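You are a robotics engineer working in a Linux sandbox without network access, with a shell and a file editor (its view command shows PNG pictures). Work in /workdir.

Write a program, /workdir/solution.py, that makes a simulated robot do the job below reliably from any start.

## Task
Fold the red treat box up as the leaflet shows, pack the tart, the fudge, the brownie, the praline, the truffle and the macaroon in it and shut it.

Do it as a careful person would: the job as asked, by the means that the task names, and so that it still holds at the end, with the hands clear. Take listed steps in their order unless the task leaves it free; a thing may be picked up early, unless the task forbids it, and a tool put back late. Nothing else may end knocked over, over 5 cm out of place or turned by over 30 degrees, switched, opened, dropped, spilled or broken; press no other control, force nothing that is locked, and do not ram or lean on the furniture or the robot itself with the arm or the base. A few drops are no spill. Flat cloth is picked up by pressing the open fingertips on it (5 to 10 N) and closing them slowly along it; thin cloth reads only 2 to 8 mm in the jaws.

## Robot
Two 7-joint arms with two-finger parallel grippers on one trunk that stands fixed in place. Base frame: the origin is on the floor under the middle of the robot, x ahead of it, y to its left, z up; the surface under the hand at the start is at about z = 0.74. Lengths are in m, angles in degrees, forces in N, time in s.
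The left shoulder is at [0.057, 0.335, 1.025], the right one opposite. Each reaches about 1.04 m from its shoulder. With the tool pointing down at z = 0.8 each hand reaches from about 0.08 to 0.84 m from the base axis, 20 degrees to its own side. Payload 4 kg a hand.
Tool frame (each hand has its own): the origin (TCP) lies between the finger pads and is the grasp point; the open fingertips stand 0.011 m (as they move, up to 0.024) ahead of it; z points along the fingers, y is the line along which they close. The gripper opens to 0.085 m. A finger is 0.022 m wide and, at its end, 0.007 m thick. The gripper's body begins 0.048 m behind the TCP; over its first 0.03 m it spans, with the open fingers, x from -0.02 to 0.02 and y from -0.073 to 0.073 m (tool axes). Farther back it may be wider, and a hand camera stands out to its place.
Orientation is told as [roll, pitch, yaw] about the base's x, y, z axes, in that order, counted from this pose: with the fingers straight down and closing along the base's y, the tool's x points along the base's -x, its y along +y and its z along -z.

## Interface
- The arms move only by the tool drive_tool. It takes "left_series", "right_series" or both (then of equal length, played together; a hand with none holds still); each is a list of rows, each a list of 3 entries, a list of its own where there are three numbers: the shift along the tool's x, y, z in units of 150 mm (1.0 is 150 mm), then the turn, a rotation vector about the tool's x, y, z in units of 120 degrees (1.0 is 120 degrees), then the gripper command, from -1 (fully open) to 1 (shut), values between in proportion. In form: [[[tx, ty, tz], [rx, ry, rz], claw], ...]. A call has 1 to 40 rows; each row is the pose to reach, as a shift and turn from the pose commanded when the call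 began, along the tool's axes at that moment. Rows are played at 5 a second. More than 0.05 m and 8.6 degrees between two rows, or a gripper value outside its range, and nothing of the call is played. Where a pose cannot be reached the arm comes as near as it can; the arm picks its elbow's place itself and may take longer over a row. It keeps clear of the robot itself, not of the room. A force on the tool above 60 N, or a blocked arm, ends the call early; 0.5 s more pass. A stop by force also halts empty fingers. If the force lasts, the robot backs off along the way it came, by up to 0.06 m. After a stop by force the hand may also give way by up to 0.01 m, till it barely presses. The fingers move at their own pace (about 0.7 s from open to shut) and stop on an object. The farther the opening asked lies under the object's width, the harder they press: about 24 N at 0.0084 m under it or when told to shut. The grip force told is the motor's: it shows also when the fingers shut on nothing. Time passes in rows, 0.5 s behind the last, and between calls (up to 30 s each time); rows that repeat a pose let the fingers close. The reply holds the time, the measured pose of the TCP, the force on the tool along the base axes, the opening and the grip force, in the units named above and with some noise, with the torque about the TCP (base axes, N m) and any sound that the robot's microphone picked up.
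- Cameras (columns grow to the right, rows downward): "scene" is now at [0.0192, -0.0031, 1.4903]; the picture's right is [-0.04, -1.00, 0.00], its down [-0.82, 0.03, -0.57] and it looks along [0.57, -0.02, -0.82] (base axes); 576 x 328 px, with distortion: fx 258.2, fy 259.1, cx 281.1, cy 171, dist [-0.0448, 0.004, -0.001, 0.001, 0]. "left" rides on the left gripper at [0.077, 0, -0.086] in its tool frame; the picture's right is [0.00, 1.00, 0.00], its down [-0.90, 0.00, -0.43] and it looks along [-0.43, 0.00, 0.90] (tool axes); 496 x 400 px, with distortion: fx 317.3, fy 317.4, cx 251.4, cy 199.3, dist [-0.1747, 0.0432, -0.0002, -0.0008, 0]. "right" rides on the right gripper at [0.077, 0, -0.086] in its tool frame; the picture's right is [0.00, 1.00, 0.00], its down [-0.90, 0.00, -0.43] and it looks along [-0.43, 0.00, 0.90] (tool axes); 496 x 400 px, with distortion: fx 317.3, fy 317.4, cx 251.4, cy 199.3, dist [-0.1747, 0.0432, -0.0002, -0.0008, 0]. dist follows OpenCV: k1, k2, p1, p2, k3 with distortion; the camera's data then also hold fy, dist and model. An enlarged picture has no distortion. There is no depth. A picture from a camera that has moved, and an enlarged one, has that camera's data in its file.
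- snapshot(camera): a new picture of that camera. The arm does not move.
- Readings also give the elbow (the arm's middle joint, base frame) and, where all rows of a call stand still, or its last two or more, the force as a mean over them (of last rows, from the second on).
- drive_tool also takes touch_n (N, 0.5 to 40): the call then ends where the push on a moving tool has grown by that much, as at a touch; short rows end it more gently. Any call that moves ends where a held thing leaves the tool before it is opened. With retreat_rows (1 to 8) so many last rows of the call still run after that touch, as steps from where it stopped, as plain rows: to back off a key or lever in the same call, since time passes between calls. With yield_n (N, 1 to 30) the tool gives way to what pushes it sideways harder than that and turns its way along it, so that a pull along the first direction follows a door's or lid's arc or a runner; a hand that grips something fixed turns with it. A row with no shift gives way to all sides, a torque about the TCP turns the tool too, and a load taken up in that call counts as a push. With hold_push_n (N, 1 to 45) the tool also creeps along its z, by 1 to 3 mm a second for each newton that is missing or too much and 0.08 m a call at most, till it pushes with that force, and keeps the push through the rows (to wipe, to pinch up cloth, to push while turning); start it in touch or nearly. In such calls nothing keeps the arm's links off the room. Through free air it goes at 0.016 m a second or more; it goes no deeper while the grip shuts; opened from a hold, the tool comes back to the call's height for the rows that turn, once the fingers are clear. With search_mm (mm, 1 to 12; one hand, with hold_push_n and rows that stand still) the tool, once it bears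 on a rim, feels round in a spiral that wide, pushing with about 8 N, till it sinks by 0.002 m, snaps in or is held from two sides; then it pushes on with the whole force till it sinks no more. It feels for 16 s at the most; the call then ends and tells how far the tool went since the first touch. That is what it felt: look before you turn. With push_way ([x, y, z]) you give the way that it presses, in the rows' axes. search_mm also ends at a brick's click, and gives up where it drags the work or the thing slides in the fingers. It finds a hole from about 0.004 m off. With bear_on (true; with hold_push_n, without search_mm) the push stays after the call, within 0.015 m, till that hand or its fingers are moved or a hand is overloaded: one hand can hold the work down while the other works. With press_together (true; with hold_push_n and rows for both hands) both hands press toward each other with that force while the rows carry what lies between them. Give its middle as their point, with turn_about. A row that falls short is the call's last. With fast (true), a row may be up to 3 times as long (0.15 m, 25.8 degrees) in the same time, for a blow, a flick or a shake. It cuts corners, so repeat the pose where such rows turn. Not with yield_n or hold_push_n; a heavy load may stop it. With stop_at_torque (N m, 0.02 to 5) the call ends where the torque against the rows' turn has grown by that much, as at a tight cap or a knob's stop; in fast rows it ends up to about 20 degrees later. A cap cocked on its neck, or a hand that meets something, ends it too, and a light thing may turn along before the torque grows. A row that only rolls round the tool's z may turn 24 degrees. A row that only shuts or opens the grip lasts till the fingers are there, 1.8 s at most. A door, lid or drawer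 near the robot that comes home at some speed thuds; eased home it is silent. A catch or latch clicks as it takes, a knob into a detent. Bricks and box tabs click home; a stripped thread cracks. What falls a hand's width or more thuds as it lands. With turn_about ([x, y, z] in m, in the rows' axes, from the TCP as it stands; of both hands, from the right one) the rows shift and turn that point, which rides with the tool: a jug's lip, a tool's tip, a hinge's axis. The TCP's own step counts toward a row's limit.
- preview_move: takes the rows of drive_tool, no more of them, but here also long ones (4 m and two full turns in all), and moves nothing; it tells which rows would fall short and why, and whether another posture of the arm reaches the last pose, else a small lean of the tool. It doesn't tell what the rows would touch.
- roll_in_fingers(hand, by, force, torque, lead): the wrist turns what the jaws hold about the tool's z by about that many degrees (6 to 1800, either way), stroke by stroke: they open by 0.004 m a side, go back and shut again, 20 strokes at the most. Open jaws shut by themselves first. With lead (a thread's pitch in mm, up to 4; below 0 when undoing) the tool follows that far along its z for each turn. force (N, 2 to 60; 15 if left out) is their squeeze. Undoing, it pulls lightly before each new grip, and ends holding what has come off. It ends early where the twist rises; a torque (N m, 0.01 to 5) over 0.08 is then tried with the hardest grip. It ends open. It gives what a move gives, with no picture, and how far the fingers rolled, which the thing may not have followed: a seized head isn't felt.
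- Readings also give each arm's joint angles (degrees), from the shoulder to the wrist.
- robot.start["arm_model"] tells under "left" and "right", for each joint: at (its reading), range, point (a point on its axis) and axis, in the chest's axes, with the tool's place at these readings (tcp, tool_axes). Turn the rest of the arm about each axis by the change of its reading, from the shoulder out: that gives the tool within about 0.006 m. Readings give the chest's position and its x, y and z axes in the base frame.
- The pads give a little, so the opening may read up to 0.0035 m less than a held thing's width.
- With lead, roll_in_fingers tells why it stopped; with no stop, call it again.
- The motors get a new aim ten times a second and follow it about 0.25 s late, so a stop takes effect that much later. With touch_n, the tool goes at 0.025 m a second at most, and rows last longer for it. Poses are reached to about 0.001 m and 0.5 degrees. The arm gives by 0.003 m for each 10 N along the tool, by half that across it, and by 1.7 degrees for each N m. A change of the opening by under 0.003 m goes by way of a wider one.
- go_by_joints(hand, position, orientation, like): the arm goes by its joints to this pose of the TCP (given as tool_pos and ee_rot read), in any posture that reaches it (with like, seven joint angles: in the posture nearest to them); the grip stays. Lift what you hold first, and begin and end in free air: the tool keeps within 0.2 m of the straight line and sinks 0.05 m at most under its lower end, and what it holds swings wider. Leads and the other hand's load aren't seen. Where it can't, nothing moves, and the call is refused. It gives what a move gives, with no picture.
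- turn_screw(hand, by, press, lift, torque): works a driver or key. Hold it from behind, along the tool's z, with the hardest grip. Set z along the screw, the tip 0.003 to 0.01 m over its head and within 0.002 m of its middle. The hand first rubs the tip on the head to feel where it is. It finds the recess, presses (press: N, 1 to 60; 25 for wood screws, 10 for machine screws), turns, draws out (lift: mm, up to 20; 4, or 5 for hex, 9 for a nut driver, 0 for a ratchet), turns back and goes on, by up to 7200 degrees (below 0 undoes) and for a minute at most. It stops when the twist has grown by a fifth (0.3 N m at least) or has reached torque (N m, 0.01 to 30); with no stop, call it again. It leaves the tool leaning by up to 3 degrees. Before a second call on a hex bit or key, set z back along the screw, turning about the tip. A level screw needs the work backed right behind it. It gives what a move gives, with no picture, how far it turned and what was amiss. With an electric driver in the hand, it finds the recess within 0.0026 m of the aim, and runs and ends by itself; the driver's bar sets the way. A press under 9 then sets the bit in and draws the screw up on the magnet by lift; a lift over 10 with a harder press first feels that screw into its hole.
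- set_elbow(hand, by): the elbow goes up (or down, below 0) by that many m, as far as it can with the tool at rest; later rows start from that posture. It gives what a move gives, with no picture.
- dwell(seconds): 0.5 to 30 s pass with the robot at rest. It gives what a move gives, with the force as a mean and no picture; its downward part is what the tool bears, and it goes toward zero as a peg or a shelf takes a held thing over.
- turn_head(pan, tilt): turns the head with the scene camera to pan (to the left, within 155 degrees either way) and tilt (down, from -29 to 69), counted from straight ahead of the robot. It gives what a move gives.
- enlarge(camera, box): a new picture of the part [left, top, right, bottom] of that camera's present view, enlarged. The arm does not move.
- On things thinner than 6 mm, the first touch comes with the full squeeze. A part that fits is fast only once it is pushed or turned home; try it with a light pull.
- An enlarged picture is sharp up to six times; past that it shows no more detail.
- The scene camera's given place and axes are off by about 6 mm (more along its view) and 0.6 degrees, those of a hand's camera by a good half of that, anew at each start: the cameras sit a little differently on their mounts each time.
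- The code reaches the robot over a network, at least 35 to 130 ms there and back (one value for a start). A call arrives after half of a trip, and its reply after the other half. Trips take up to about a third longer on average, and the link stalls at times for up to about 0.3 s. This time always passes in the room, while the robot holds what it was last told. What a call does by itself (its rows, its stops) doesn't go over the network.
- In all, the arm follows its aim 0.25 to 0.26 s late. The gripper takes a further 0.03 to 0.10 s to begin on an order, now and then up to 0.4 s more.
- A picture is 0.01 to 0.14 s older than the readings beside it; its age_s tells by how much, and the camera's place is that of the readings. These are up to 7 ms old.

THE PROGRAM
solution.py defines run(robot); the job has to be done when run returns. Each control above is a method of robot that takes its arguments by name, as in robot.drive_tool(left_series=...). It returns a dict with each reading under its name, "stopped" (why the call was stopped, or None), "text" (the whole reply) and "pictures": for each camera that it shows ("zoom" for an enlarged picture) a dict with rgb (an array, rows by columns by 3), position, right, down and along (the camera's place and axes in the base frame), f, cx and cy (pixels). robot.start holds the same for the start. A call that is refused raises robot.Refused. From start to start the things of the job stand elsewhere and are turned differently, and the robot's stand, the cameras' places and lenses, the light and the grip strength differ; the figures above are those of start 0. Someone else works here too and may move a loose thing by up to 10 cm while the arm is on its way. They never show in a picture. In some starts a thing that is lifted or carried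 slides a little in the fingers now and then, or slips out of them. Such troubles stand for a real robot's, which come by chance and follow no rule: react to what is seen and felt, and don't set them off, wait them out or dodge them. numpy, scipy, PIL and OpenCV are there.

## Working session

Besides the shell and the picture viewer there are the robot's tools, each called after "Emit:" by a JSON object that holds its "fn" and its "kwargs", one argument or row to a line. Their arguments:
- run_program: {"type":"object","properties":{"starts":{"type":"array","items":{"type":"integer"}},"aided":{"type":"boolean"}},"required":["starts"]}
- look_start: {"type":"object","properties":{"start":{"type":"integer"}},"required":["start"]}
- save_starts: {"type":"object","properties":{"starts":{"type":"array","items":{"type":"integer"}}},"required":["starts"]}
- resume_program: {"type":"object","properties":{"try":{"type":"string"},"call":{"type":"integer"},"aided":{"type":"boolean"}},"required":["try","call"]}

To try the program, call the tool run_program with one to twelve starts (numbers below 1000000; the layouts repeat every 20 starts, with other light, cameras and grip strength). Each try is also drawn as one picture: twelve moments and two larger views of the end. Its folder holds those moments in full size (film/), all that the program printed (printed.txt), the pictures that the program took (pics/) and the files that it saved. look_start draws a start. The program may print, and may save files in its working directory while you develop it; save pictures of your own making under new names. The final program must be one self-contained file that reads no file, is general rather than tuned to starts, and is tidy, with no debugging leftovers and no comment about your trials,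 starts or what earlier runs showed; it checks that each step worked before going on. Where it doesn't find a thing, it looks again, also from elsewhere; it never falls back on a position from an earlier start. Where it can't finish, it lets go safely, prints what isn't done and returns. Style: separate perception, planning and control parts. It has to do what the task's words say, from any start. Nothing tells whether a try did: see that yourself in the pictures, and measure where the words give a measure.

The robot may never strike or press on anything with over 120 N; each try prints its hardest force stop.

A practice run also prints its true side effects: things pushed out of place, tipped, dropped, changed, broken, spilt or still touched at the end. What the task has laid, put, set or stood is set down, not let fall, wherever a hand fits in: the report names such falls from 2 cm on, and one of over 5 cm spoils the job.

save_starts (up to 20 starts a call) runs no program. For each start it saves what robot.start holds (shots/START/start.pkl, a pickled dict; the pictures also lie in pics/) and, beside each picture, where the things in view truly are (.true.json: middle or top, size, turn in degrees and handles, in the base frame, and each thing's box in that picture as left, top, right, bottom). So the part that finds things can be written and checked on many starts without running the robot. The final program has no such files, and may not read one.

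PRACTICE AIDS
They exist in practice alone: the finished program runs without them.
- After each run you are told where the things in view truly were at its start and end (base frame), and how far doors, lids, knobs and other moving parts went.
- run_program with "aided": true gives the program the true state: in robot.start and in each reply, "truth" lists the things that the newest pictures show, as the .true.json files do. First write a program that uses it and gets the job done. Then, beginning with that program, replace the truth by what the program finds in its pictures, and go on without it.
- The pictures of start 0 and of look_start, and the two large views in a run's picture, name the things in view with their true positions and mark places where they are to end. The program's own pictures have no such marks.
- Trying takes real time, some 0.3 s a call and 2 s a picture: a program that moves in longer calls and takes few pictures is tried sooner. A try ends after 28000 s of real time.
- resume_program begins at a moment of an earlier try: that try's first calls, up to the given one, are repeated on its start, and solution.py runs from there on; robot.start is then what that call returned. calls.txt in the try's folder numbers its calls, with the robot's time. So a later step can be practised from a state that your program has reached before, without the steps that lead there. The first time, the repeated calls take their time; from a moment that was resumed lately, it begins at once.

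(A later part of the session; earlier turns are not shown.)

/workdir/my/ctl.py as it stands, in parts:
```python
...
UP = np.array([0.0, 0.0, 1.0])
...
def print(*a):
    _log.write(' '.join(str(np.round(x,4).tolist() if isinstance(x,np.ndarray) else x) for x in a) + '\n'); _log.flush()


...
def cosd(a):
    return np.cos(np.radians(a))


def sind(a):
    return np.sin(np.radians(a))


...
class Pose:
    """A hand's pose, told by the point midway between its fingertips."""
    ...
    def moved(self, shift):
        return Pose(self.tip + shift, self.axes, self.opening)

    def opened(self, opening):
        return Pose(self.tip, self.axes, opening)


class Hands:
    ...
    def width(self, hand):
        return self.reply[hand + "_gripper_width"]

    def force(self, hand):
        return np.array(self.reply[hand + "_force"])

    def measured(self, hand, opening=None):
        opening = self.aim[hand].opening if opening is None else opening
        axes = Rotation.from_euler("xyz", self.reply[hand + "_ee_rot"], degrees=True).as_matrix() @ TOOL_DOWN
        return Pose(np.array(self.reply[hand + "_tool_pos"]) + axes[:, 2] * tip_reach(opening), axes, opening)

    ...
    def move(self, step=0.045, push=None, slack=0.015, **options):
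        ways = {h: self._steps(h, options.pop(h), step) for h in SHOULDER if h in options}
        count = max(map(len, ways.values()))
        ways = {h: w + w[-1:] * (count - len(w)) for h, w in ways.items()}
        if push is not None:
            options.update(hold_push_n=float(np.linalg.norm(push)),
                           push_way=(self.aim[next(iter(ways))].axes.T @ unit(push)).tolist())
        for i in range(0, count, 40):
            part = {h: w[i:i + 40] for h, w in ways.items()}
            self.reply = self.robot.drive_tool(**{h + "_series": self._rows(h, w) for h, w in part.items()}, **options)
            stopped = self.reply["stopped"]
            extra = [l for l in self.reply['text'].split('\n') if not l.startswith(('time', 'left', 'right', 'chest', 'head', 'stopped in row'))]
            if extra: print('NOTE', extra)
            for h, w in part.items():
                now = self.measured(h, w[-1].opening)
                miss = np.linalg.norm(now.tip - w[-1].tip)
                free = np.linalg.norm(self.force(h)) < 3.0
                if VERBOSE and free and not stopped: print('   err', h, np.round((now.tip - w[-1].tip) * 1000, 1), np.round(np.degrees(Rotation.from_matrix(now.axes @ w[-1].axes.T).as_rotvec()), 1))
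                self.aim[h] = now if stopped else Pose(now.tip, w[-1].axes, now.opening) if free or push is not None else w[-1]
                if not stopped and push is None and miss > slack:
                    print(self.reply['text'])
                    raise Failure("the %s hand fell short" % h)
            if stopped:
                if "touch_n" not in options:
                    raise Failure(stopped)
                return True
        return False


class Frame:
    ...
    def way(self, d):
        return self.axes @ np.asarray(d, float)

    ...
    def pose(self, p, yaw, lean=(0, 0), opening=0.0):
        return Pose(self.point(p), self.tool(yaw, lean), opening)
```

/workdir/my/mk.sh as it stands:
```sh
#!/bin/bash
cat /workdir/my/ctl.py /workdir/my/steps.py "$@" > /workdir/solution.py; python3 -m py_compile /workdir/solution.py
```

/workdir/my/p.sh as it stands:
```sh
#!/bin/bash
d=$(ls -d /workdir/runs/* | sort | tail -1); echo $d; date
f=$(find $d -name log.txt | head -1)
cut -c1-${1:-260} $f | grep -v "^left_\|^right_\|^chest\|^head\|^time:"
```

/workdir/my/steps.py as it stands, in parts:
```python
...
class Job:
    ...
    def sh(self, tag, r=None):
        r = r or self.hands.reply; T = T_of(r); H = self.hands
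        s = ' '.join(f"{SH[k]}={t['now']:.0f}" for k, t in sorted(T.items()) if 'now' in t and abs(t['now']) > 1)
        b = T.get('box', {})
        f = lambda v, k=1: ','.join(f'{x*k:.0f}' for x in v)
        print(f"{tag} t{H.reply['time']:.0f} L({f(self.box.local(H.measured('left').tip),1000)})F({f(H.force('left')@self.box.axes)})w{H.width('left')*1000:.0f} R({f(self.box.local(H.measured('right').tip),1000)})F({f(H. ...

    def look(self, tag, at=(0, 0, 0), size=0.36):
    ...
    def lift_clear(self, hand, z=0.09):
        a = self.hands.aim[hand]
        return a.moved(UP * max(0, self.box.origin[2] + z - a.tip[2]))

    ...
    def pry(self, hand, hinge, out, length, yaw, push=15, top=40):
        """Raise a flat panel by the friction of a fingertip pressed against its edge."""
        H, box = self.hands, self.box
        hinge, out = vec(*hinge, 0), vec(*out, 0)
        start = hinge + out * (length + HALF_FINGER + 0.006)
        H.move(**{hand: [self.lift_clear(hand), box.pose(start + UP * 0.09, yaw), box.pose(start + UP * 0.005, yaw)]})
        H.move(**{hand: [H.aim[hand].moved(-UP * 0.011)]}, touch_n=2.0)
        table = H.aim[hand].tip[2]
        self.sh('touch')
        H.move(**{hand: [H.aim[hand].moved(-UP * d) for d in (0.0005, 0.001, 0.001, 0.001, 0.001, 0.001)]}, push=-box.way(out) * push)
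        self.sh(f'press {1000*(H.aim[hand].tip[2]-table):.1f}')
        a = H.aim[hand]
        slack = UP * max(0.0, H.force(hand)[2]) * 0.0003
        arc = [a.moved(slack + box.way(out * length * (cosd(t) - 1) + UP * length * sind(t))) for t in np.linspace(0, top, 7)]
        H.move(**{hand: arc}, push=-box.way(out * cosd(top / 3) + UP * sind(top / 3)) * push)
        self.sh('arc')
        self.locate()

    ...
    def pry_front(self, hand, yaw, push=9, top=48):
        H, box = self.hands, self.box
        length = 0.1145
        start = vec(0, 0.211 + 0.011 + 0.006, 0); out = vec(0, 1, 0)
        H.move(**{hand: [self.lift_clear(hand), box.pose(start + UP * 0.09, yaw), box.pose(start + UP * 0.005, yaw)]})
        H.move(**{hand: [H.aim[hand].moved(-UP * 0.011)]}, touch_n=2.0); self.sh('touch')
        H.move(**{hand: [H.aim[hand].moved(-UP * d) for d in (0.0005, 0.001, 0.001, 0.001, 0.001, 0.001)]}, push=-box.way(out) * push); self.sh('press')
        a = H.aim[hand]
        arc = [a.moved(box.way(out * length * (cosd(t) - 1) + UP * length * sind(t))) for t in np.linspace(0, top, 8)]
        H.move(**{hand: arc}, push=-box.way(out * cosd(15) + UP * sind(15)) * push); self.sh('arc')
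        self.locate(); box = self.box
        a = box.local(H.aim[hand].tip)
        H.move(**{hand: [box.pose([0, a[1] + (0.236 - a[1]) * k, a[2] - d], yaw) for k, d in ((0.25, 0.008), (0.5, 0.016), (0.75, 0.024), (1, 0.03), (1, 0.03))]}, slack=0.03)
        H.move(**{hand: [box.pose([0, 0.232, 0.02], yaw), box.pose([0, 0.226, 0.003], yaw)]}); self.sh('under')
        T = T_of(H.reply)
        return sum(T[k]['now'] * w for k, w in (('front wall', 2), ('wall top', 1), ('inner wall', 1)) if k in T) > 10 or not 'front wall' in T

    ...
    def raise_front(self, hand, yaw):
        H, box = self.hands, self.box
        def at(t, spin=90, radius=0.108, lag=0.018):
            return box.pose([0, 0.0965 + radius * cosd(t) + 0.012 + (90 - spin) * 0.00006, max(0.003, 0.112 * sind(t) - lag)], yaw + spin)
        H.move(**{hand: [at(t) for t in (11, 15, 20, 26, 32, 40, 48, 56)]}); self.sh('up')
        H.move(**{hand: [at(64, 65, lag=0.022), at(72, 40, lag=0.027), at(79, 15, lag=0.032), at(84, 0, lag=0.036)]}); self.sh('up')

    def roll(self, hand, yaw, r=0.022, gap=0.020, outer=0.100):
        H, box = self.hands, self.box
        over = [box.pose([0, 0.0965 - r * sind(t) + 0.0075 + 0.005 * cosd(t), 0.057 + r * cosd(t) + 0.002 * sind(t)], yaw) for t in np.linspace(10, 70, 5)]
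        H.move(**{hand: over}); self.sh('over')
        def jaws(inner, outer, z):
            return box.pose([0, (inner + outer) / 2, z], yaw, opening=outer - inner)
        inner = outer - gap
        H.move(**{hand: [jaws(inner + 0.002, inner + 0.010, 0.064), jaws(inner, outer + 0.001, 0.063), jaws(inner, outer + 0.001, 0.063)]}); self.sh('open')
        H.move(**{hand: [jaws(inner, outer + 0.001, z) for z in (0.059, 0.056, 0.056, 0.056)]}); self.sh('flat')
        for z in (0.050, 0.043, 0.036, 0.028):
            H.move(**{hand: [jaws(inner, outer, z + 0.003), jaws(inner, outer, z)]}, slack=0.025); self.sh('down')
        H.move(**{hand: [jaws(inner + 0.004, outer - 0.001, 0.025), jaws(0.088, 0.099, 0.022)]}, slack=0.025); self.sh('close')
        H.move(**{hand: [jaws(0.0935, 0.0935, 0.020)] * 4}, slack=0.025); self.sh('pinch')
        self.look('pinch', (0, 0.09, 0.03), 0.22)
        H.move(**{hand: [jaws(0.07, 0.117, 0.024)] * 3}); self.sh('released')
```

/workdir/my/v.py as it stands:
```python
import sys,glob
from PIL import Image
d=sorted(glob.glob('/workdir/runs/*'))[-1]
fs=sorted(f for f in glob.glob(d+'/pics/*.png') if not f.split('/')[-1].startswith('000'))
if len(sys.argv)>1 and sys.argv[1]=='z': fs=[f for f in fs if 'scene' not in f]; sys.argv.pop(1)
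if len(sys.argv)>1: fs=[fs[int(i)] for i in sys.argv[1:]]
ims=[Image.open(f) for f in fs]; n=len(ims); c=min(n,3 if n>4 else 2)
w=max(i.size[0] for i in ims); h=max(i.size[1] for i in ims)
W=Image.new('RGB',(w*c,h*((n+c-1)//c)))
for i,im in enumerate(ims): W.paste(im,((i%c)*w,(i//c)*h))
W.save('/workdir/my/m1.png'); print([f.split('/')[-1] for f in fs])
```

Emit:
{"fn": "resume_program", "kwargs": {
  "try": "017_start17",
  "call": 41,
  "aided": true
}}

```text
start 17: the program crashed; ended at 158 s after 42 calls; force stops 0; side effects: treats is still touched; treats front is still touched; treats inner is still touched; picture: runs/024_start17/film.png
truly, at the start (base frame, m): red treat box middle [0.527, -0.206, 0.741], turned -180.0 degrees; tart middle [0.404, 0.087, 0.749], turned 153.0 degrees; red treat box inside top [0.527, -0.208, 0.743], turned -180.0 degrees; fudge middle [0.56, 0.177, 0.749], turned -145.0 degrees; brownie middle [0.401, 0.225, 0.749], turned -163.0 degrees; praline middle [0.539, 0.277, 0.748], turned 130.0 degrees; truffle middle [0.619, 0.058, 0.753], turned -115.0 degrees; macaroon middle [0.625, 0.31, 0.752], turned 7.0 degrees; red treat box front wall middle [0.527, -0.082, 0.741], turned to -0.0 degrees (shut 90.0, open 0.0); red treat box wall top middle [0.527, -0.051, 0.741], turned to -0.0 degrees (shut 90.0, open 0.0); red treat box right side middle [0.408, -0.207, 0.741], turned to 0.0 degrees (shut 90.0, open 0.0); red treat box right front ear middle [0.408, -0.084, 0.741], turned to -0.0 degrees (shut 90.0, open 0.0); red treat box left side middle [0.647, -0.206, 0.741], turned to 0.0 degrees (shut 90.0, open 0.0); red treat box inner wall middle [0.526, -0.021, 0.741], turned to -0.0 degrees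 (shut 90.0, open 0.0); red treat box left front ear middle [0.646, -0.083, 0.741], turned to -0.0 degrees (shut 90.0, open 0.0); red treat box back wall middle [0.528, -0.331, 0.741], turned to -0.0 degrees (shut 90.0, open 0.0)
truly, at the end (base frame, m): red treat box middle [0.528, -0.203, 0.741], turned -179.0 degrees; tart middle [0.404, 0.087, 0.749], turned 153.0 degrees; red treat box inside top [0.529, -0.205, 0.743], turned -179.0 degrees; fudge middle [0.56, 0.177, 0.749], turned -145.0 degrees; brownie middle [0.401, 0.225, 0.749], turned -163.0 degrees; praline middle [0.539, 0.277, 0.748], turned 130.0 degrees; red treat box wall top middle [0.527, -0.106, 0.797], turned to 75.8 degrees (shut 90.0, open 0.0); red treat box inner wall middle [0.527, -0.136, 0.803], turned to 8.9 degrees (shut 90.0, open 0.0); red treat box front wall middle [0.527, -0.105, 0.769], turned to 85.4 degrees (shut 90.0, open 0.0); red treat box back wall middle [0.531, -0.328, 0.742], turned to 0.4 degrees (shut 90.0, open 0.0); red treat box left back ear middle [0.594, -0.297, 0.77], turned to 86.4 degrees (shut 90.0, open 0.0); red treat box left front ear middle [0.591, -0.109, 0.771], turned to 89.1 degrees (shut 90.0, open 0.0); red treat box right front ear middle [0.463, -0.112, 0.771], turned to 90.7 degrees (shut 90.0, open 0.0); red treat box right back ear middle [0.466, -0.295, 0.771], turned to 94.8 degrees (shut 90.0, open 0.0); red treat box left side middle [0.621, -0.202, 0.769], turned to 86.9 degrees (shut 90.0, open 0.0); red treat box right side middle [0.435, -0.205, 0.769], turned to 86.1 degrees (shut 90.0, open 0.0)
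truly, parts that move: red treat box front wall turns from 90 (shut) to 0 (open) degrees: -0 at the start, -0 to 90.9 on the way, 85.4 at the end; red treat box wall top turns from 90 (shut) to 0 (open) degrees: -0 at the start, -0 to 75.8 on the way, 75.8 at the end; red treat box right side turns from 90 (shut) to 0 (open) degrees: 0 at the start, 0 to 92 on the way, 86.1 at the end; red treat box right front ear turns from 90 (shut) to 0 (open) degrees: -0 at the start, -12.3 to 159.7 on the way, 90.7 at the end; red treat box left side turns from 90 (shut) to 0 (open) degrees: 0 at the start, 0 to 92 on the way, 86.9 at the end; red treat box inner wall turns from 90 (shut) to 0 (open) degrees: -0 at the start, -1.6 to 12.6 on the way, 8.9 at the end; red treat box left front ear turns from 90 (shut) to 0 (open) degrees: -0 at the start, -18.5 to 159.7 on the way, 89.1 at the end; red treat box back wall turns from 90 (shut) to 0 (open) degrees: -0 at the start, -0 to 0.4 on the way, 0.4 at the end
Traceback (most recent call last):
  File "solution.py", line 318, in run
    J.roll('left', 180)
    ~~~~~~^^^^^^^^^^^^^
  File "solution.py", line 301, in roll
    H.move(**{hand: [jaws(inner + 0.004, outer - 0.001, 0.025), jaws(0.088, 0.099, 0.022)]}, slack=0.025); self.sh('close')
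    ~~~~~~^^^^^^^^^^^^^^^^^^^^^^^^^^^^^^^^^^^^^^^^^^^^^^^^^^^^^^^^^^^^^^^^^^^^^^^^^^^^^^^^^^^^^^^^^^^^^^^
  File "solution.py", line 122, in move
    raise Failure(stopped)
<run_path>.Failure: stopped in row 1 (left hand): the held thing left the tool; the commanded pose is now the measured one
```

```bash
cd /workdir && sh my/p.sh | tail -n +5; python3 my/v.py z
```

```text
ear50 t98 L(70,132,10)F(-0,0,1)w0 R(2,-55,2)F(-10,-3,36)w0 | lbe=86 lfe=49 ls=91 rbe=95 | box(0,0,1) -179.0 0
ear t101 L(67,60,8)F(-1,-0,0)w0 R(2,-55,3)F(-9,-2,36)w0 | lbe=86 lfe=160 ls=84 rbe=95 rs=83 | box(1,-0,1) -179.0 0
ear back t102 L(72,129,96)F(-0,1,-0)w0 R(2,-54,3)F(-7,-1,36)w0 | lbe=86 lfe=84 ls=84 rbe=95 rs=83 | box(1,-0,1) -179.0 0
upright t106 L(102,72,33)F(5,-1,0)w0 R(1,-54,3)F(-8,-2,36)w0 | lbe=86 lfe=84 ls=92 rbe=95 rs=83 | box(0,1,1) -179.0 0
upright off t107 L(120,70,88)F(-0,1,-1)w0 R(1,-54,3)F(-8,-1,36)w0 | lbe=86 lfe=84 ls=89 rbe=95 rs=83 | box(0,1,1) -179.0 0
ear50 t112 L(-72,132,12)F(-0,-0,-0)w0 R(2,-54,3)F(-7,-2,35)w0 | lbe=86 ls=89 rbe=95 rfe=48 | box(0,1,1) -179.0 0
ear t114 L(-65,59,8)F(1,0,1)w0 R(2,-54,3)F(-7,-2,35)w0 | lbe=86 ls=89 rbe=95 rfe=160 rs=86 | box(0,1,1) -179.0 0
ear back t116 L(-70,129,98)F(-0,-0,0)w0 R(2,-54,3)F(-7,-2,35)w0 | lbe=86 ls=89 rbe=95 rfe=81 rs=84 | box(0,1,1) -179.0 0
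upright t118 L(-103,71,32)F(-1,0,1)w0 R(2,-55,3)F(-7,-1,36)w0 | lbe=86 ls=89 rbe=95 rfe=81 rs=92 | box(0,0,1) -179.0 0
upright off t120 L(-117,67,91)F(-1,-0,0)w0 R(2,-55,3)F(-6,-1,36)w0 | lbe=86 lfe=84 ls=89 rbe=95 rfe=81 rs=87 | box(0,0,1) -179.0 0
brace t121 L(-117,67,91)F(1,-0,-1)w0 R(2,-55,3)F(-2,-3,35)w0 | lbe=86 lfe=84 ls=89 rbe=95 rfe=81 rs=87 | box(0,0,1) -179.0 0
LOOK f t121 L(-117,67,91)F(1,-0,-1)w0 R(2,-55,3)F(-2,-3,35)w0 | lbe=86 lfe=84 ls=89 rbe=95 rfe=81 rs=87 | box(0,0,1) -179.0 0
touch t126 L(-3,233,0)F(0,0,-0)w0 R(2,-55,3)F(-2,-3,35)w0 | lbe=86 ls=89 rbe=95 rfe=81 rs=87 | box(0,0,1) -179.0 0
press t127 L(-2,224,0)F(-4,12,7)w0 R(2,-55,3)F(-1,-4,36)w0 | lbe=86 ls=89 rbe=95 rfe=81 rs=87 | box(0,0,1) -179.0 0
arc t130 L(-3,178,85)F(0,-0,-0)w0 R(2,-55,3)F(-2,-4,35)w0 | iw=-2 lbe=86 ls=89 rbe=95 rfe=81 rs=87 wt=3 | box(0,0,1) -179.0 0
under t132 L(-0,226,2)F(0,0,-0)w0 R(2,-55,3)F(-2,-4,35)w0 | iw=-2 lbe=86 ls=89 rbe=95 rfe=81 rs=87 wt=3 | box(0,0,1) -179.0 0
touch t135 L(0,228,0)F(1,0,1)w0 R(2,-55,3)F(-2,-2,35)w0 | iw=-2 lbe=86 ls=89 rbe=95 rfe=81 rs=87 wt=3 | box(0,0,1) -179.0 0
press t137 L(0,224,0)F(-4,15,8)w0 R(2,-55,3)F(-1,-3,35)w0 | iw=-2 lbe=86 ls=89 rbe=95 rfe=81 rs=87 wt=3 | box(0,0,1) -179.0 0
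arc t139 L(0,175,83)F(-0,3,1)w0 R(2,-55,3)F(-1,-4,34)w0 | fw=30 iw=13 lbe=86 ls=89 rbe=95 rfe=81 rs=87 wt=31 | box(0,0,1) -179.0 0
under t142 L(-0,226,3)F(-0,0,-0)w0 R(2,-55,3)F(-2,-3,36)w0 | fw=8 lbe=86 ls=89 rbe=95 rfe=81 rs=87 wt=11 | box(0,0,1) -179.0 0
up t144 L(0,169,75)F(-1,2,0)w0 R(2,-55,3)F(-1,-3,34)w0 | fw=42 iw=7 lbe=86 ls=88 rbe=95 rfe=82 rs=86 wt=24 | box(0,0,1) -179.0 0
up t148 L(0,125,76)F(1,2,2)w0 R(2,-55,3)F(-2,-4,36)w0 | fw=72 iw=5 lbe=86 lfe=87 ls=86 rbe=95 rfe=86 wt=21 | box(0,0,1) -179.0 0
LOOK f t148 L(0,125,76)F(1,2,2)w0 R(2,-55,3)F(-2,-4,36)w0 | fw=72 iw=5 lbe=86 lfe=87 ls=86 rbe=95 rfe=86 wt=21 | box(0,0,1) -179.0 0
over t150 L(-0,86,70)F(-1,5,6)w0 R(2,-55,3)F(-1,-2,35)w0 | fw=91 iw=11 lbe=86 lfe=100 ls=86 rbe=95 rfe=95 wt=42 | box(0,0,1) -179.0 0
open t151 L(-0,88,67)F(-1,1,6)w23 R(2,-55,3)F(-1,-3,35)w0 | fw=91 iw=10 lbe=86 lfe=96 ls=86 rbe=95 rfe=96 wt=50 | box(0,0,1) -179.0 0
flat t152 L(0,86,61)F(-0,-1,7)w24 R(2,-55,3)F(-3,-3,35)w0 | fw=88 iw=10 lbe=86 lfe=90 ls=86 rbe=95 rfe=94 wt=61 | box(0,0,1) -179.0 0
down t154 L(0,85,60)F(-0,-2,14)w22 R(2,-55,3)F(-1,-3,34)w0 | fw=88 iw=8 lbe=86 lfe=91 ls=86 rbe=95 rfe=94 wt=64 | box(0,0,1) -179.0 0
down t155 L(0,84,60)F(-3,1,22)w23 R(2,-55,3)F(-2,-3,33)w0 | fw=91 iw=7 lbe=86 lfe=95 ls=86 rbe=95 rfe=99 wt=64 | box(0,0,1) -179.0 0
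down t156 L(0,86,59)F(-6,6,31)w25 R(2,-55,3)F(-1,-3,33)w0 | fw=91 iw=5 lbe=86 lfe=95 ls=86 rbe=95 rfe=99 wt=66 | box(0,0,1) -179.0 0
down t157 L(1,89,32)F(-1,4,12)w74 R(2,-55,3)F(-2,-3,36)w0 | fw=91 iw=9 lbe=86 lfe=95 ls=87 rbe=95 rfe=98 wt=70 | box(0,0,1) -179.0 0
['080_zoom.png', '098_zoom.png']
```

```bash
cd /workdir
python3 - <<'E'
s=open('my/ctl.py').read()
s=s.replace("self.aim[h] = now if stopped else Pose(now.tip, w[-1].axes, now.opening) if free or push is not None else w[-1]","self.aim[h] = now if stopped else Pose(now.tip, w[-1].axes, now.opening)")
s=s.replace('''                if "touch_n" not in options:''','''                if "held thing left" in stopped: print('STOP', stopped)
                elif "touch_n" not in options:''')
open('my/ctl.py','w').write(s)
s=open('my/steps.py').read()
s=s.replace("        length = 0.1145\n","        length = 0.060\n").replace("for t in np.linspace(0, top, 8)]\n        H.move(**{hand: arc}, push=-box.way(out * cosd(15)","for t in np.linspace(0, top, 7)]\n        H.move(**{hand: arc}, push=-box.way(out * cosd(15)")
s=s.replace("((0.25, 0.008), (0.5, 0.016), (0.75, 0.024), (1, 0.03), (1, 0.03))","((0.33, 0.003), (0.66, 0.006), (1, 0.009), (1, 0.009))")
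old=s[s.index("    def roll("):]
new='''    def roll(self, hand, yaw, r=0.024, inner=0.070):
        H, box = self.hands, self.box
        over = [box.pose([0, 0.0965 - r * sind(t) + 0.0075 + 0.005 * cosd(t), 0.057 + r * cosd(t) + 0.002 * sind(t)], yaw) for t in np.linspace(10, 65, 5)]
        H.move(**{hand: over}); self.sh('over')
        def jaws(inner, outer, z):
            return box.pose([0, (inner + outer) / 2, z], yaw, opening=outer - inner)
        H.move(**{hand: [jaws(0.079, 0.092, 0.068), jaws(0.076, 0.107, 0.066), jaws(0.075, 0.107, 0.064)]}); self.sh('open')
        H.move(**{hand: [jaws(0.075, 0.107, z) for z in (0.061, 0.058)]}); self.sh('flat')
        H.move(**{hand: [jaws(0.075, 0.106, z) for z in (0.056, 0.054)]}); self.sh('flat')
        for i, o, z in ((0.075, 0.102, 0.049), (0.075, 0.100, 0.043), (0.077, 0.100, 0.037), (0.080, 0.100, 0.032), (0.084, 0.0995, 0.028)):
            H.move(**{hand: [jaws(i, o, z + 0.003), jaws(i, o, z)]}, slack=0.025); self.sh('down')
            if H.force(hand)[2] > 24: break
        H.move(**{hand: [jaws(0.088, 0.099, 0.026)] + [jaws(0.0935, 0.0935, 0.026)] * 4}, slack=0.025); self.sh('pinch')
        H.move(**{hand: [jaws(0.0935, 0.0935, 0.022)] * 3}, slack=0.025); self.sh('pinch')
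        self.look('pinch', (0, 0.09, 0.03), 0.22)
        H.move(**{hand: [jaws(0.07, 0.117, 0.028)] * 3}); self.sh('released')
'''
s=s.replace(old,new)
open('my/steps.py','w').write(s)
E
cat > my/r3.py <<'E'
def run(robot):
    J = Job(robot); H = J.hands
    J.look('f', (0, 0.15, 0), 0.2)
    for yaw, push in ((270, 14), (270, 16)):
        if J.pry_front('left', yaw, push): break
    else: return
    J.raise_front('left', 180); J.look('f', (0, 0.1, 0.04), 0.2)
    J.roll('left', 180)
    H.move(left=[J.lift_clear('left', 0.12), H.aim['left'].moved([0, 0.2, 0.15])])
    J.look('end', (0, 0.05, 0.03), 0.25)
E
my/mk.sh my/r3.py; grep -n "12[01]\.[0-9] s" runs/024_start17/calls.txt
```

```text
58:58 120.6 s drive_tool
59:59 120.7 s snapshot
60:60 120.8 s enlarge
```

Emit:
{"fn": "resume_program", "kwargs": {
  "try": "024_start17",
  "call": 58,
  "aided": true
}}

```text
start 17: the program ran to its end; ended at 154 s after 26 calls; force stops 0; side effects: treats is still touched; picture: runs/025_start17/film.png
truly, at the start (base frame, m): red treat box middle [0.527, -0.206, 0.741], turned -180.0 degrees; tart middle [0.404, 0.087, 0.749], turned 153.0 degrees; red treat box inside top [0.527, -0.208, 0.743], turned -180.0 degrees; fudge middle [0.56, 0.177, 0.749], turned -145.0 degrees; brownie middle [0.401, 0.225, 0.749], turned -163.0 degrees; praline middle [0.539, 0.277, 0.748], turned 130.0 degrees; truffle middle [0.619, 0.058, 0.753], turned -115.0 degrees; macaroon middle [0.625, 0.31, 0.752], turned 7.0 degrees; red treat box front wall middle [0.527, -0.082, 0.741], turned to -0.0 degrees (shut 90.0, open 0.0); red treat box wall top middle [0.527, -0.051, 0.741], turned to -0.0 degrees (shut 90.0, open 0.0); red treat box right side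 middle [0.408, -0.207, 0.741], turned to 0.0 degrees (shut 90.0, open 0.0); red treat box right front ear middle [0.408, -0.084, 0.741], turned to -0.0 degrees (shut 90.0, open 0.0); red treat box left side middle [0.647, -0.206, 0.741], turned to 0.0 degrees (shut 90.0, open 0.0); red treat box inner wall middle [0.526, -0.021, 0.741], turned to -0.0 degrees (shut 90.0, open 0.0); red treat box left front ear middle [0.646, -0.083, 0.741], turned to -0.0 degrees (shut 90.0, open 0.0); red treat box back wall middle [0.528, -0.331, 0.741], turned to -0.0 degrees (shut 90.0, open 0.0)
truly, at the end (base frame, m): red treat box middle [0.528, -0.203, 0.741], turned -179.0 degrees; tart middle [0.404, 0.087, 0.749], turned 153.0 degrees; red treat box inside top [0.529, -0.205, 0.743], turned -179.0 degrees; fudge middle [0.56, 0.177, 0.749], turned -145.0 degrees; brownie middle [0.401, 0.225, 0.749], turned -163.0 degrees; praline middle [0.539, 0.277, 0.748], turned 130.0 degrees; truffle middle [0.619, 0.058, 0.753], turned -115.0 degrees; macaroon middle [0.625, 0.31, 0.752], turned 7.0 degrees; red treat box back wall middle [0.531, -0.328, 0.742], turned to 0.3 degrees (shut 90.0, open 0.0); red treat box left back ear middle [0.594, -0.297, 0.771], turned to 86.5 degrees (shut 90.0, open 0.0); red treat box right back ear middle [0.466, -0.295, 0.771], turned to 94.8 degrees (shut 90.0, open 0.0); red treat box left side middle [0.622, -0.202, 0.769], turned to 86.1 degrees (shut 90.0, open 0.0); red treat box right side middle [0.435, -0.205, 0.769], turned to 85.8 degrees (shut 90.0, open 0.0); red treat box left front ear middle [0.591, -0.106, 0.771], turned to 84.1 degrees (shut 90.0, open 0.0); red treat box right front ear middle [0.463, -0.108, 0.771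], turned to 83.8 degrees (shut 90.0, open 0.0); red treat box front wall middle [0.527, -0.089, 0.763], turned to 50.5 degrees (shut 90.0, open 0.0)
truly, parts that move: red treat box front wall turns from 90 (shut) to 0 (open) degrees: -0 at the start, -0 to 90.9 on the way, 50.5 at the end; red treat box wall top turns from 90 (shut) to 0 (open) degrees: -0 at the start, -0 to 67 on the way, 65.6 at the end; red treat box right side turns from 90 (shut) to 0 (open) degrees: 0 at the start, 0 to 92 on the way, 85.8 at the end; red treat box right front ear turns from 90 (shut) to 0 (open) degrees: -0 at the start, -12.3 to 159.7 on the way, 83.8 at the end; red treat box left side turns from 90 (shut) to 0 (open) degrees: 0 at the start, 0 to 92 on the way, 86.1 at the end; red treat box inner wall turns from 90 (shut) to 0 (open) degrees: -0 at the start, -0 to 39.7 on the way, 32.5 at the end; red treat box left front ear turns from 90 (shut) to 0 (open) degrees: -0 at the start, -18.5 to 159.7 on the way, 84.1 at the end; red treat box back wall turns from 90 (shut) to 0 (open) degrees: -0 at the start, -0 to 0.3 on the way, 0.3 at the end
```

```bash
cd /workdir && sh my/p.sh | sed 's/ R([^|]*|/ |/; s/lbe=[0-9]* //; s/rbe=[0-9]* //'; python3 my/v.py z
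```

```text
/workdir/runs/025_start17
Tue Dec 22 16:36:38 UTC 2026
LOOK f t121 L(-117,67,91)F(0,-0,1)w0 | lfe=84 ls=89 rfe=81 rs=87 | box(0,0,1) -179.0 0
touch t125 L(-2,230,-0)F(-1,1,1)w0 | ls=89 rfe=81 rs=87 | box(0,0,1) -179.0 0
press t127 L(-1,224,0)F(-3,14,4)w0 | ls=89 rfe=81 rs=87 | box(0,0,1) -179.0 0
arc t129 L(-1,201,46)F(-2,7,4)w0 | iw=38 ls=89 rfe=81 rs=87 wt=17 | box(-0,-1,1) -179.0 0
under t132 L(-0,227,3)F(0,-1,0)w0 | iw=14 ls=89 rfe=81 rs=87 wt=2 | box(0,0,1) -179.0 0
up t134 L(1,170,75)F(-1,2,0)w0 | fw=32 iw=34 ls=89 rfe=81 rs=87 wt=16 | box(0,0,1) -179.0 0
up t137 L(-0,125,76)F(1,2,2)w0 | fw=70 iw=26 lfe=87 ls=86 rfe=86 wt=10 | box(0,0,1) -179.0 0
LOOK f t137 L(-0,125,76)F(1,2,2)w0 | fw=70 iw=26 lfe=87 ls=86 rfe=86 wt=10 | box(0,0,1) -179.0 0
over t139 L(-0,85,71)F(-2,5,6)w0 | fw=91 iw=34 lfe=99 ls=86 rfe=94 wt=25 | box(0,0,1) -179.0 0
open t140 L(-0,87,65)F(-1,0,6)w35 | fw=91 iw=34 lfe=98 ls=86 rfe=93 wt=32 | box(0,0,1) -179.0 0
flat t141 L(-0,90,59)F(-0,-1,6)w37 | fw=85 iw=36 lfe=89 ls=86 rfe=89 wt=44 | box(0,0,1) -179.0 0
flat t142 L(1,91,55)F(-1,0,9)w36 | fw=84 iw=36 lfe=89 ls=86 rfe=89 wt=49 | box(0,0,1) -179.0 0
down t144 L(1,90,48)F(1,0,7)w34 | fw=89 iw=29 lfe=89 ls=86 rfe=92 wt=45 | box(0,1,1) -179.0 0
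down t145 L(1,89,46)F(1,3,10)w33 | fw=91 iw=30 lfe=92 ls=86 rfe=95 wt=46 | box(0,1,1) -179.0 0
down t146 L(1,90,39)F(1,6,14)w32 | fw=91 iw=32 lfe=100 ls=86 rfe=96 wt=51 | box(0,1,1) -179.0 0
down t147 L(1,89,31)F(4,2,12)w37 | fw=91 iw=37 lfe=99 ls=86 rfe=97 wt=57 | box(0,1,1) -179.0 0
down t148 L(1,90,28)F(5,-1,10)w37 | fw=90 iw=40 lfe=93 ls=86 rfe=96 wt=58 | box(0,1,1) -179.0 0
STOP stopped in row 2 (left hand): the held thing left the tool; the commanded pose is now the measured one
pinch t149 L(-1,90,27)F(-2,-0,5)w37 | fw=88 iw=36 lfe=92 ls=86 rfe=92 wt=64 | box(0,1,1) -179.0 0
pinch t150 L(-1,91,26)F(-3,-1,8)w37 | fw=88 iw=36 lfe=91 ls=86 rfe=92 wt=67 | box(0,1,1) -179.0 0
LOOK pinch t150 L(-1,91,26)F(-3,-1,8)w37 | fw=88 iw=36 lfe=91 ls=86 rfe=92 wt=67 | box(0,1,1) -179.0 0
released t152 L(0,94,26)F(-2,-1,6)w56 | fw=89 iw=32 lfe=93 ls=86 rfe=93 wt=66 | box(0,1,1) -179.0 0
LOOK end t154 L(5,298,173)F(-1,0,-1)w47 | fw=50 lfe=84 ls=86 rfe=84 rs=86 | box(0,1,1) -179.0 0
['081_zoom.png', '092_zoom.png', '105_zoom.png', '109_zoom.png']
```

View /workdir/my/m1.png

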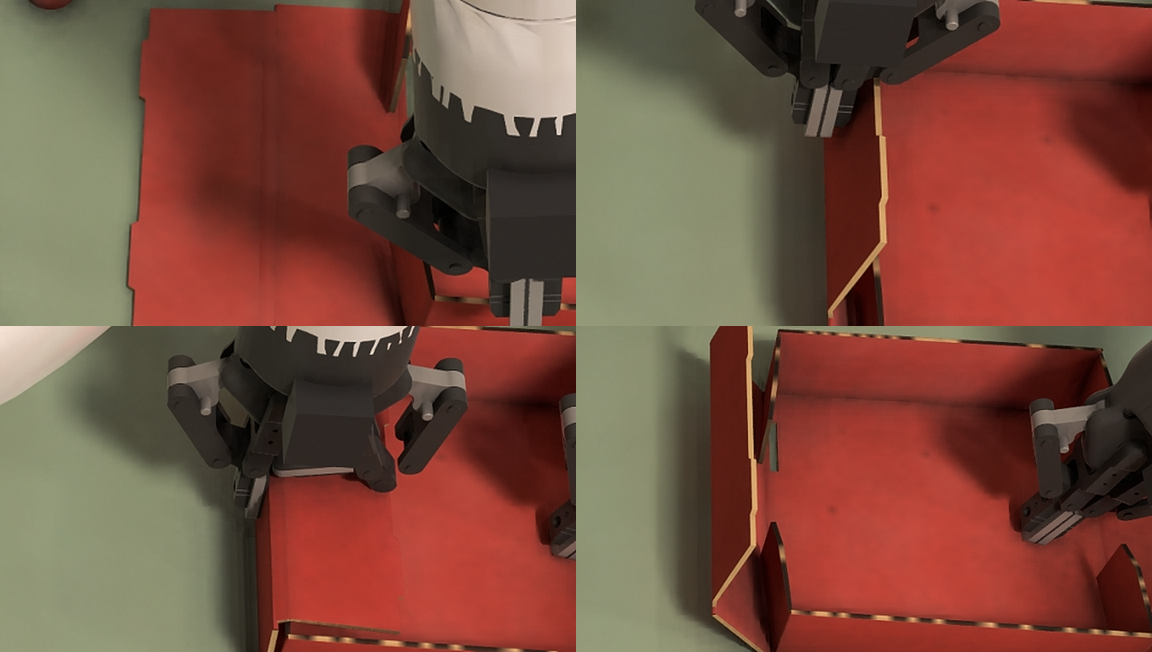

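```bash
cd /workdir
python3 - <<'E'
s=open('my/steps.py').read()
old=s[s.index("    def roll("):]
new='''    def roll(self, hand, yaw, r=0.026):
        H, box = self.hands, self.box
        def jaws(inner, outer, z, lean):
            w = max(0.0, outer - inner) / cosd(lean)
            return box.pose([0, (inner + outer) / 2, z - w / 2 * sind(lean)], yaw, (0, lean), opening=w)
        over = []
        for t in np.linspace(10, 55, 4):
            y = 0.0965 - r * sind(t) + 0.009
            over.append(jaws(y, y, 0.057 + r * cosd(t) + 0.0015 - 0.0025, 20))
        H.move(**{hand: over}); self.sh('over')
        H.move(**{hand: [jaws(0.080, 0.094, 0.071, 20), jaws(0.076, 0.109, 0.070, 20), jaws(0.074, 0.109, 0.067, 20)]}); self.sh('open')
        H.move(**{hand: [jaws(0.073, 0.107, z, 20) for z in (0.063, 0.059)]}); self.sh('flat')
        for i, o, z, l in ((0.073, 0.103, 0.055, 20), (0.073, 0.102, 0.049, 18), (0.074, 0.101, 0.043, 14), (0.077, 0.100, 0.037, 9), (0.080, 0.100, 0.032, 4), (0.084, 0.0995, 0.028, 0)):
            H.move(**{hand: [jaws(i, o, z + 0.002, l), jaws(i, o, z, l)]}, slack=0.025); self.sh('down')
            if H.force(hand)[2] > 24: break
        H.move(**{hand: [jaws(0.088, 0.099, 0.026, 0)] + [jaws(0.0935, 0.0935, 0.026, 0)] * 4}, slack=0.025); self.sh('pinch')
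        print('grip', H.reply[hand + '_grip_force'])
        for k in range(3):
            H.move(**{hand: [jaws(0.0935, 0.0935, 0.022 - 0.003 * k, 0)] * 3}, slack=0.025); self.sh('pinch')
            if H.force(hand)[2] > 30: break
        self.look('pinch', (0, 0.09, 0.03), 0.22)
        H.move(**{hand: [jaws(0.07, 0.117, 0.028, 0)] * 3}, slack=0.04); self.sh('released')
'''
s=s.replace(old,new)
open('my/steps.py','w').write(s)
E
my/mk.sh my/r3.py
```

```text
(no output)
```

Emit:
{"fn": "resume_program", "kwargs": {
  "try": "024_start17",
  "call": 58,
  "aided": true
}}

```text
start 17: the program ran to its end; ended at 155 s after 27 calls; force stops 0; side effects: treats is still touched; picture: runs/026_start17/film.png
truly, at the start (base frame, m): red treat box middle [0.527, -0.206, 0.741], turned -180.0 degrees; tart middle [0.404, 0.087, 0.749], turned 153.0 degrees; red treat box inside top [0.527, -0.208, 0.743], turned -180.0 degrees; fudge middle [0.56, 0.177, 0.749], turned -145.0 degrees; brownie middle [0.401, 0.225, 0.749], turned -163.0 degrees; praline middle [0.539, 0.277, 0.748], turned 130.0 degrees; truffle middle [0.619, 0.058, 0.753], turned -115.0 degrees; macaroon middle [0.625, 0.31, 0.752], turned 7.0 degrees; red treat box front wall middle [0.527, -0.082, 0.741], turned to -0.0 degrees (shut 90.0, open 0.0); red treat box wall top middle [0.527, -0.051, 0.741], turned to -0.0 degrees (shut 90.0, open 0.0); red treat box right side middle [0.408, -0.207, 0.741], turned to 0.0 degrees (shut 90.0, open 0.0); red treat box right front ear middle [0.408, -0.084, 0.741], turned to -0.0 degrees (shut 90.0, open 0.0); red treat box left side middle [0.647, -0.206, 0.741], turned to 0.0 degrees (shut 90.0, open 0.0); red treat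 box inner wall middle [0.526, -0.021, 0.741], turned to -0.0 degrees (shut 90.0, open 0.0); red treat box left front ear middle [0.646, -0.083, 0.741], turned to -0.0 degrees (shut 90.0, open 0.0); red treat box back wall middle [0.528, -0.331, 0.741], turned to -0.0 degrees (shut 90.0, open 0.0)
truly, at the end (base frame, m): red treat box middle [0.528, -0.203, 0.741], turned -179.0 degrees; tart middle [0.404, 0.087, 0.749], turned 153.0 degrees; red treat box inside top [0.528, -0.205, 0.743], turned -179.0 degrees; fudge middle [0.56, 0.177, 0.749], turned -145.0 degrees; brownie middle [0.401, 0.225, 0.749], turned -163.0 degrees; praline middle [0.539, 0.277, 0.748], turned 130.0 degrees; truffle middle [0.619, 0.058, 0.753], turned -115.0 degrees; macaroon middle [0.625, 0.31, 0.752], turned 7.0 degrees; red treat box back wall middle [0.531, -0.328, 0.742], turned to 0.4 degrees (shut 90.0, open 0.0); red treat box left back ear middle [0.593, -0.297, 0.769], turned to 86.4 degrees (shut 90.0, open 0.0); red treat box right back ear middle [0.466, -0.295, 0.771], turned to 94.7 degrees (shut 90.0, open 0.0); red treat box left side middle [0.62, -0.202, 0.769], turned to 89.0 degrees (shut 90.0, open 0.0); red treat box right side middle [0.435, -0.205, 0.769], turned to 86.6 degrees (shut 90.0, open 0.0); red treat box left front ear middle [0.589, -0.107, 0.77], turned to 86.4 degrees (shut 90.0, open 0.0); red treat box right front ear middle [0.463, -0.108, 0.771], turned to 84.4 degrees (shut 90.0, open 0.0); red treat box inner wall middle [0.526, -0.094, 0.807], turned to 38.9 degrees (shut 90.0, open 0.0)
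truly, parts that move: red treat box front wall turns from 90 (shut) to 0 (open) degrees: -0 at the start, -0 to 91 on the way, 50 at the end; red treat box wall top turns from 90 (shut) to 0 (open) degrees: -0 at the start, -0 to 93.4 on the way, 91.5 at the end; red treat box right side turns from 90 (shut) to 0 (open) degrees: 0 at the start, 0 to 86.9 on the way, 86.6 at the end; red treat box right front ear turns from 90 (shut) to 0 (open) degrees: -0 at the start, -0 to 97.4 on the way, 84.4 at the end; red treat box left side turns from 90 (shut) to 0 (open) degrees: 0 at the start, 0 to 89.5 on the way, 89 at the end; red treat box inner wall turns from 90 (shut) to 0 (open) degrees: -0 at the start, -0 to 69.4 on the way, 38.9 at the end; red treat box left front ear turns from 90 (shut) to 0 (open) degrees: -0 at the start, -0 to 101.2 on the way, 86.4 at the end; red treat box back wall turns from 90 (shut) to 0 (open) degrees: -0 at the start, -0 to 0.4 on the way, 0.4 at the end
```

```bash
cd /workdir && sh my/p.sh | sed 's/ R([^|]*|/ |/; s/lbe=[0-9]* //; s/rbe=[0-9]* //' | tail -n +5; python3 my/v.py z 2 3
```

```text
press t127 L(-1,224,0)F(-3,15,8)w0 | ls=89 rfe=81 rs=87 | box(0,0,1) -179.0 0
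arc t129 L(-1,201,46)F(-2,7,4)w0 | iw=36 ls=89 rfe=81 rs=87 wt=19 | box(-0,-1,1) -179.0 0
under t131 L(-0,226,3)F(-0,-0,0)w0 | iw=13 ls=89 rfe=81 rs=87 wt=4 | box(0,0,1) -179.0 0
up t134 L(0,169,75)F(1,2,1)w0 | fw=35 iw=30 ls=89 rfe=81 rs=87 wt=16 | box(0,0,1) -179.0 0
up t137 L(-0,125,76)F(1,2,1)w0 | fw=70 iw=23 lfe=87 ls=86 rfe=86 wt=11 | box(0,0,1) -179.0 0
LOOK f t137 L(-0,125,76)F(1,2,1)w0 | fw=70 iw=23 lfe=87 ls=86 rfe=86 wt=11 | box(0,0,1) -179.0 0
over t139 L(0,85,74)F(-1,4,6)w0 | fw=91 iw=31 lfe=93 ls=86 rfe=92 wt=20 | box(0,0,1) -179.0 0
open t140 L(1,89,63)F(-1,1,6)w40 | fw=91 iw=33 lfe=101 ls=86 rfe=95 wt=33 | box(0,0,1) -179.0 0
flat t141 L(0,90,54)F(-1,2,9)w38 | fw=91 iw=33 lfe=96 ls=86 rfe=97 wt=58 | box(0,0,1) -179.0 0
down t142 L(1,86,53)F(0,0,12)w35 | fw=91 iw=36 lfe=98 ls=86 rfe=97 wt=60 | box(0,0,1) -179.0 0
down t143 L(-2,89,37)F(0,-1,3)w31 | fw=88 iw=46 lfe=89 ls=88 rfe=89 wt=84 | box(0,1,1) -179.0 0
down t144 L(-2,87,39)F(-2,0,4)w29 | fw=88 iw=45 lfe=89 ls=88 rfe=89 wt=85 | box(0,1,1) -179.0 0
down t145 L(-0,89,37)F(-3,1,6)w25 | fw=88 iw=54 lfe=90 ls=89 rfe=90 wt=87 | box(0,1,1) -179.0 0
STOP stopped in row 2 (left hand): the held thing left the tool; the commanded pose is now the measured one
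down t146 L(1,90,31)F(1,-1,0)w21 | fw=89 iw=62 lfe=90 ls=89 rfe=90 wt=93 | box(0,1,1) -179.0 0
down t147 L(1,92,31)F(1,-0,3)w18 | fw=89 iw=68 lfe=90 ls=90 rfe=90 wt=93 | box(0,1,1) -179.0 0
pinch t149 L(1,92,31)F(1,2,9)w18 | fw=89 iw=69 lfe=90 ls=90 rfe=90 wt=93 | box(0,1,1) -179.0 0
grip 24.3
pinch t150 L(1,92,31)F(2,1,21)w18 | fw=89 iw=69 lfe=90 ls=90 rfe=90 wt=92 | box(0,1,1) -179.0 0
pinch t151 L(1,92,31)F(-2,4,35)w18 | fw=89 iw=69 lfe=90 ls=90 rfe=90 wt=92 | box(0,1,1) -179.0 0
LOOK pinch t151 L(1,92,31)F(-2,4,35)w18 | fw=89 iw=69 lfe=90 ls=90 rfe=90 wt=92 | box(0,1,1) -179.0 0
released t152 L(-6,97,3)F(-1,1,4)w48 | fw=89 iw=69 lfe=90 ls=90 rfe=90 wt=92 | box(0,1,1) -179.0 0
LOOK end t155 L(-1,300,150)F(0,1,0)w48 | fw=50 iw=39 lfe=86 ls=89 rfe=84 rs=87 | box(0,1,1) -179.0 0
['107_zoom.png', '111_zoom.png']
```

```bash
cd /workdir
python3 - <<'E'
s=open('my/steps.py').read()
old=s[s.index("        for i, o, z, l in ((0.073, 0.103"):]
new='''        for i, o, z, l in ((0.073, 0.103, 0.055, 20), (0.073, 0.102, 0.049, 18), (0.073, 0.101, 0.041, 14)):
            H.move(**{hand: [jaws(i, o, z + 0.002, l), jaws(i, o, z, l)]}, slack=0.025); self.sh('down')
        H.move(**{hand: [jaws(0.071, 0.100, 0.033, 9), jaws(0.068, 0.100, 0.024, 4), jaws(0.065, 0.100, 0.015, 0), jaws(0.064, 0.100, 0.008, 0)]}, slack=0.025); self.sh('low')
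        H.move(**{hand: [jaws(0.068, 0.0995, 0.007, 0), jaws(0.072, 0.0995, 0.007, 0)]}, slack=0.025); self.sh('low')
        H.move(**{hand: [jaws(0.080, 0.099, 0.008, 0)] + [jaws(0.091, 0.091, 0.009, 0)] * 4}, slack=0.025); self.sh('pinch')
        print('grip', H.reply[hand + '_grip_force'])
        for k in range(4):
            if H.width(hand) < 0.012: break
            H.move(**{hand: [H.aim[hand].moved(box.way([0, 0.004, 0.002])).opened(0.0)] * 3}, slack=0.025); self.sh('pull')
        self.look('pinch', (0, 0.09, 0.03), 0.22)
        H.move(**{hand: [H.aim[hand].opened(0.0).moved(-UP * 0.005)] * 3}, slack=0.025); self.sh('seat')
        H.move(**{hand: [jaws(0.075, 0.112, 0.016, 0)] * 3}, slack=0.04); self.sh('released')
'''
s=s.replace(old,new)
open('my/steps.py','w').write(s)
s=open('my/r3.py').read()
s=s.replace("    H.move(left=[J.lift_clear('left', 0.12), H.aim['left'].moved([0, 0.2, 0.15])])","    H.move(left=[J.lift_clear('left', 0.12), H.aim['left'].moved([0, 0.2, 0.15])]); J.sh('away')")
open('my/r3.py','w').write(s)
E
my/mk.sh my/r3.py
```

```text
(no output)
```

Emit:
{"fn": "resume_program", "kwargs": {
  "try": "024_start17",
  "call": 58,
  "aided": true
}}

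```text
start 17: the program ran to its end; ended at 154 s after 25 calls; force stops 0; side effects: treats is still touched; picture: runs/027_start17/film.png
truly, at the start (base frame, m): red treat box middle [0.527, -0.206, 0.741], turned -180.0 degrees; tart middle [0.404, 0.087, 0.749], turned 153.0 degrees; red treat box inside top [0.527, -0.208, 0.743], turned -180.0 degrees; fudge middle [0.56, 0.177, 0.749], turned -145.0 degrees; brownie middle [0.401, 0.225, 0.749], turned -163.0 degrees; praline middle [0.539, 0.277, 0.748], turned 130.0 degrees; truffle middle [0.619, 0.058, 0.753], turned -115.0 degrees; macaroon middle [0.625, 0.31, 0.752], turned 7.0 degrees; red treat box front wall middle [0.527, -0.082, 0.741], turned to -0.0 degrees (shut 90.0, open 0.0); red treat box wall top middle [0.527, -0.051, 0.741], turned to -0.0 degrees (shut 90.0, open 0.0); red treat box right side middle [0.408, -0.207, 0.741], turned to 0.0 degrees (shut 90.0, open 0.0); red treat box right front ear middle [0.408, -0.084, 0.741], turned to -0.0 degrees (shut 90.0, open 0.0); red treat box left side middle [0.647, -0.206, 0.741], turned to 0.0 degrees (shut 90.0, open 0.0); red treat box inner wall middle [0.526, -0.021, 0.741], turned to -0.0 degrees (shut 90.0, open 0.0); red treat box left front ear middle [0.646, -0.083, 0.741], turned to -0.0 degrees (shut 90.0, open 0.0); red treat box back wall middle [0.528, -0.331, 0.741], turned to -0.0 degrees (shut 90.0, open 0.0)
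truly, at the end (base frame, m): red treat box middle [0.529, -0.203, 0.741], turned -179.0 degrees; tart middle [0.404, 0.087, 0.749], turned 153.0 degrees; red treat box inside top [0.529, -0.205, 0.743], turned -179.0 degrees; fudge middle [0.56, 0.177, 0.749], turned -145.0 degrees; brownie middle [0.401, 0.225, 0.749], turned -163.0 degrees; praline middle [0.539, 0.277, 0.748], turned 130.0 degrees; truffle middle [0.619, 0.058, 0.753], turned -115.0 degrees; macaroon middle [0.625, 0.31, 0.752], turned 7.0 degrees; red treat box back wall middle [0.531, -0.328, 0.742], turned to 0.4 degrees (shut 90.0, open 0.0); red treat box left back ear middle [0.593, -0.297, 0.769], turned to 86.4 degrees (shut 90.0, open 0.0); red treat box right back ear middle [0.466, -0.295, 0.771], turned to 94.8 degrees (shut 90.0, open 0.0); red treat box left side middle [0.62, -0.202, 0.769], turned to 89.1 degrees (shut 90.0, open 0.0); red treat box right side middle [0.435, -0.205, 0.769], turned to 86.7 degrees (shut 90.0, open 0.0); red treat box left front ear middle [0.59, -0.108, 0.769], turned to 86.6 degrees (shut 90.0, open 0.0); red treat box inner wall middle [0.527, -0.099, 0.8], turned to 60.9 degrees (shut 90.0, open 0.0); red treat box right front ear middle [0.463, -0.109, 0.771], turned to 84.6 degrees (shut 90.0, open 0.0)
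truly, parts that move: red treat box front wall turns from 90 (shut) to 0 (open) degrees: -0 at the start, -0.1 to 91 on the way, 50.8 at the end; red treat box wall top turns from 90 (shut) to 0 (open) degrees: -0 at the start, -0 to 91.9 on the way, 67.3 at the end; red treat box right side turns from 90 (shut) to 0 (open) degrees: 0 at the start, 0 to 86.9 on the way, 86.7 at the end; red treat box right front ear turns from 90 (shut) to 0 (open) degrees: -0 at the start, -0 to 97.6 on the way, 84.6 at the end; red treat box left side turns from 90 (shut) to 0 (open) degrees: 0 at the start, 0 to 89.4 on the way, 89.1 at the end; red treat box inner wall turns from 90 (shut) to 0 (open) degrees: -0 at the start, -0 to 110.9 on the way, 60.9 at the end; red treat box left front ear turns from 90 (shut) to 0 (open) degrees: -0 at the start, -0 to 101.3 on the way, 86.6 at the end; red treat box back wall turns from 90 (shut) to 0 (open) degrees: -0 at the start, -0 to 0.4 on the way, 0.4 at the end
```

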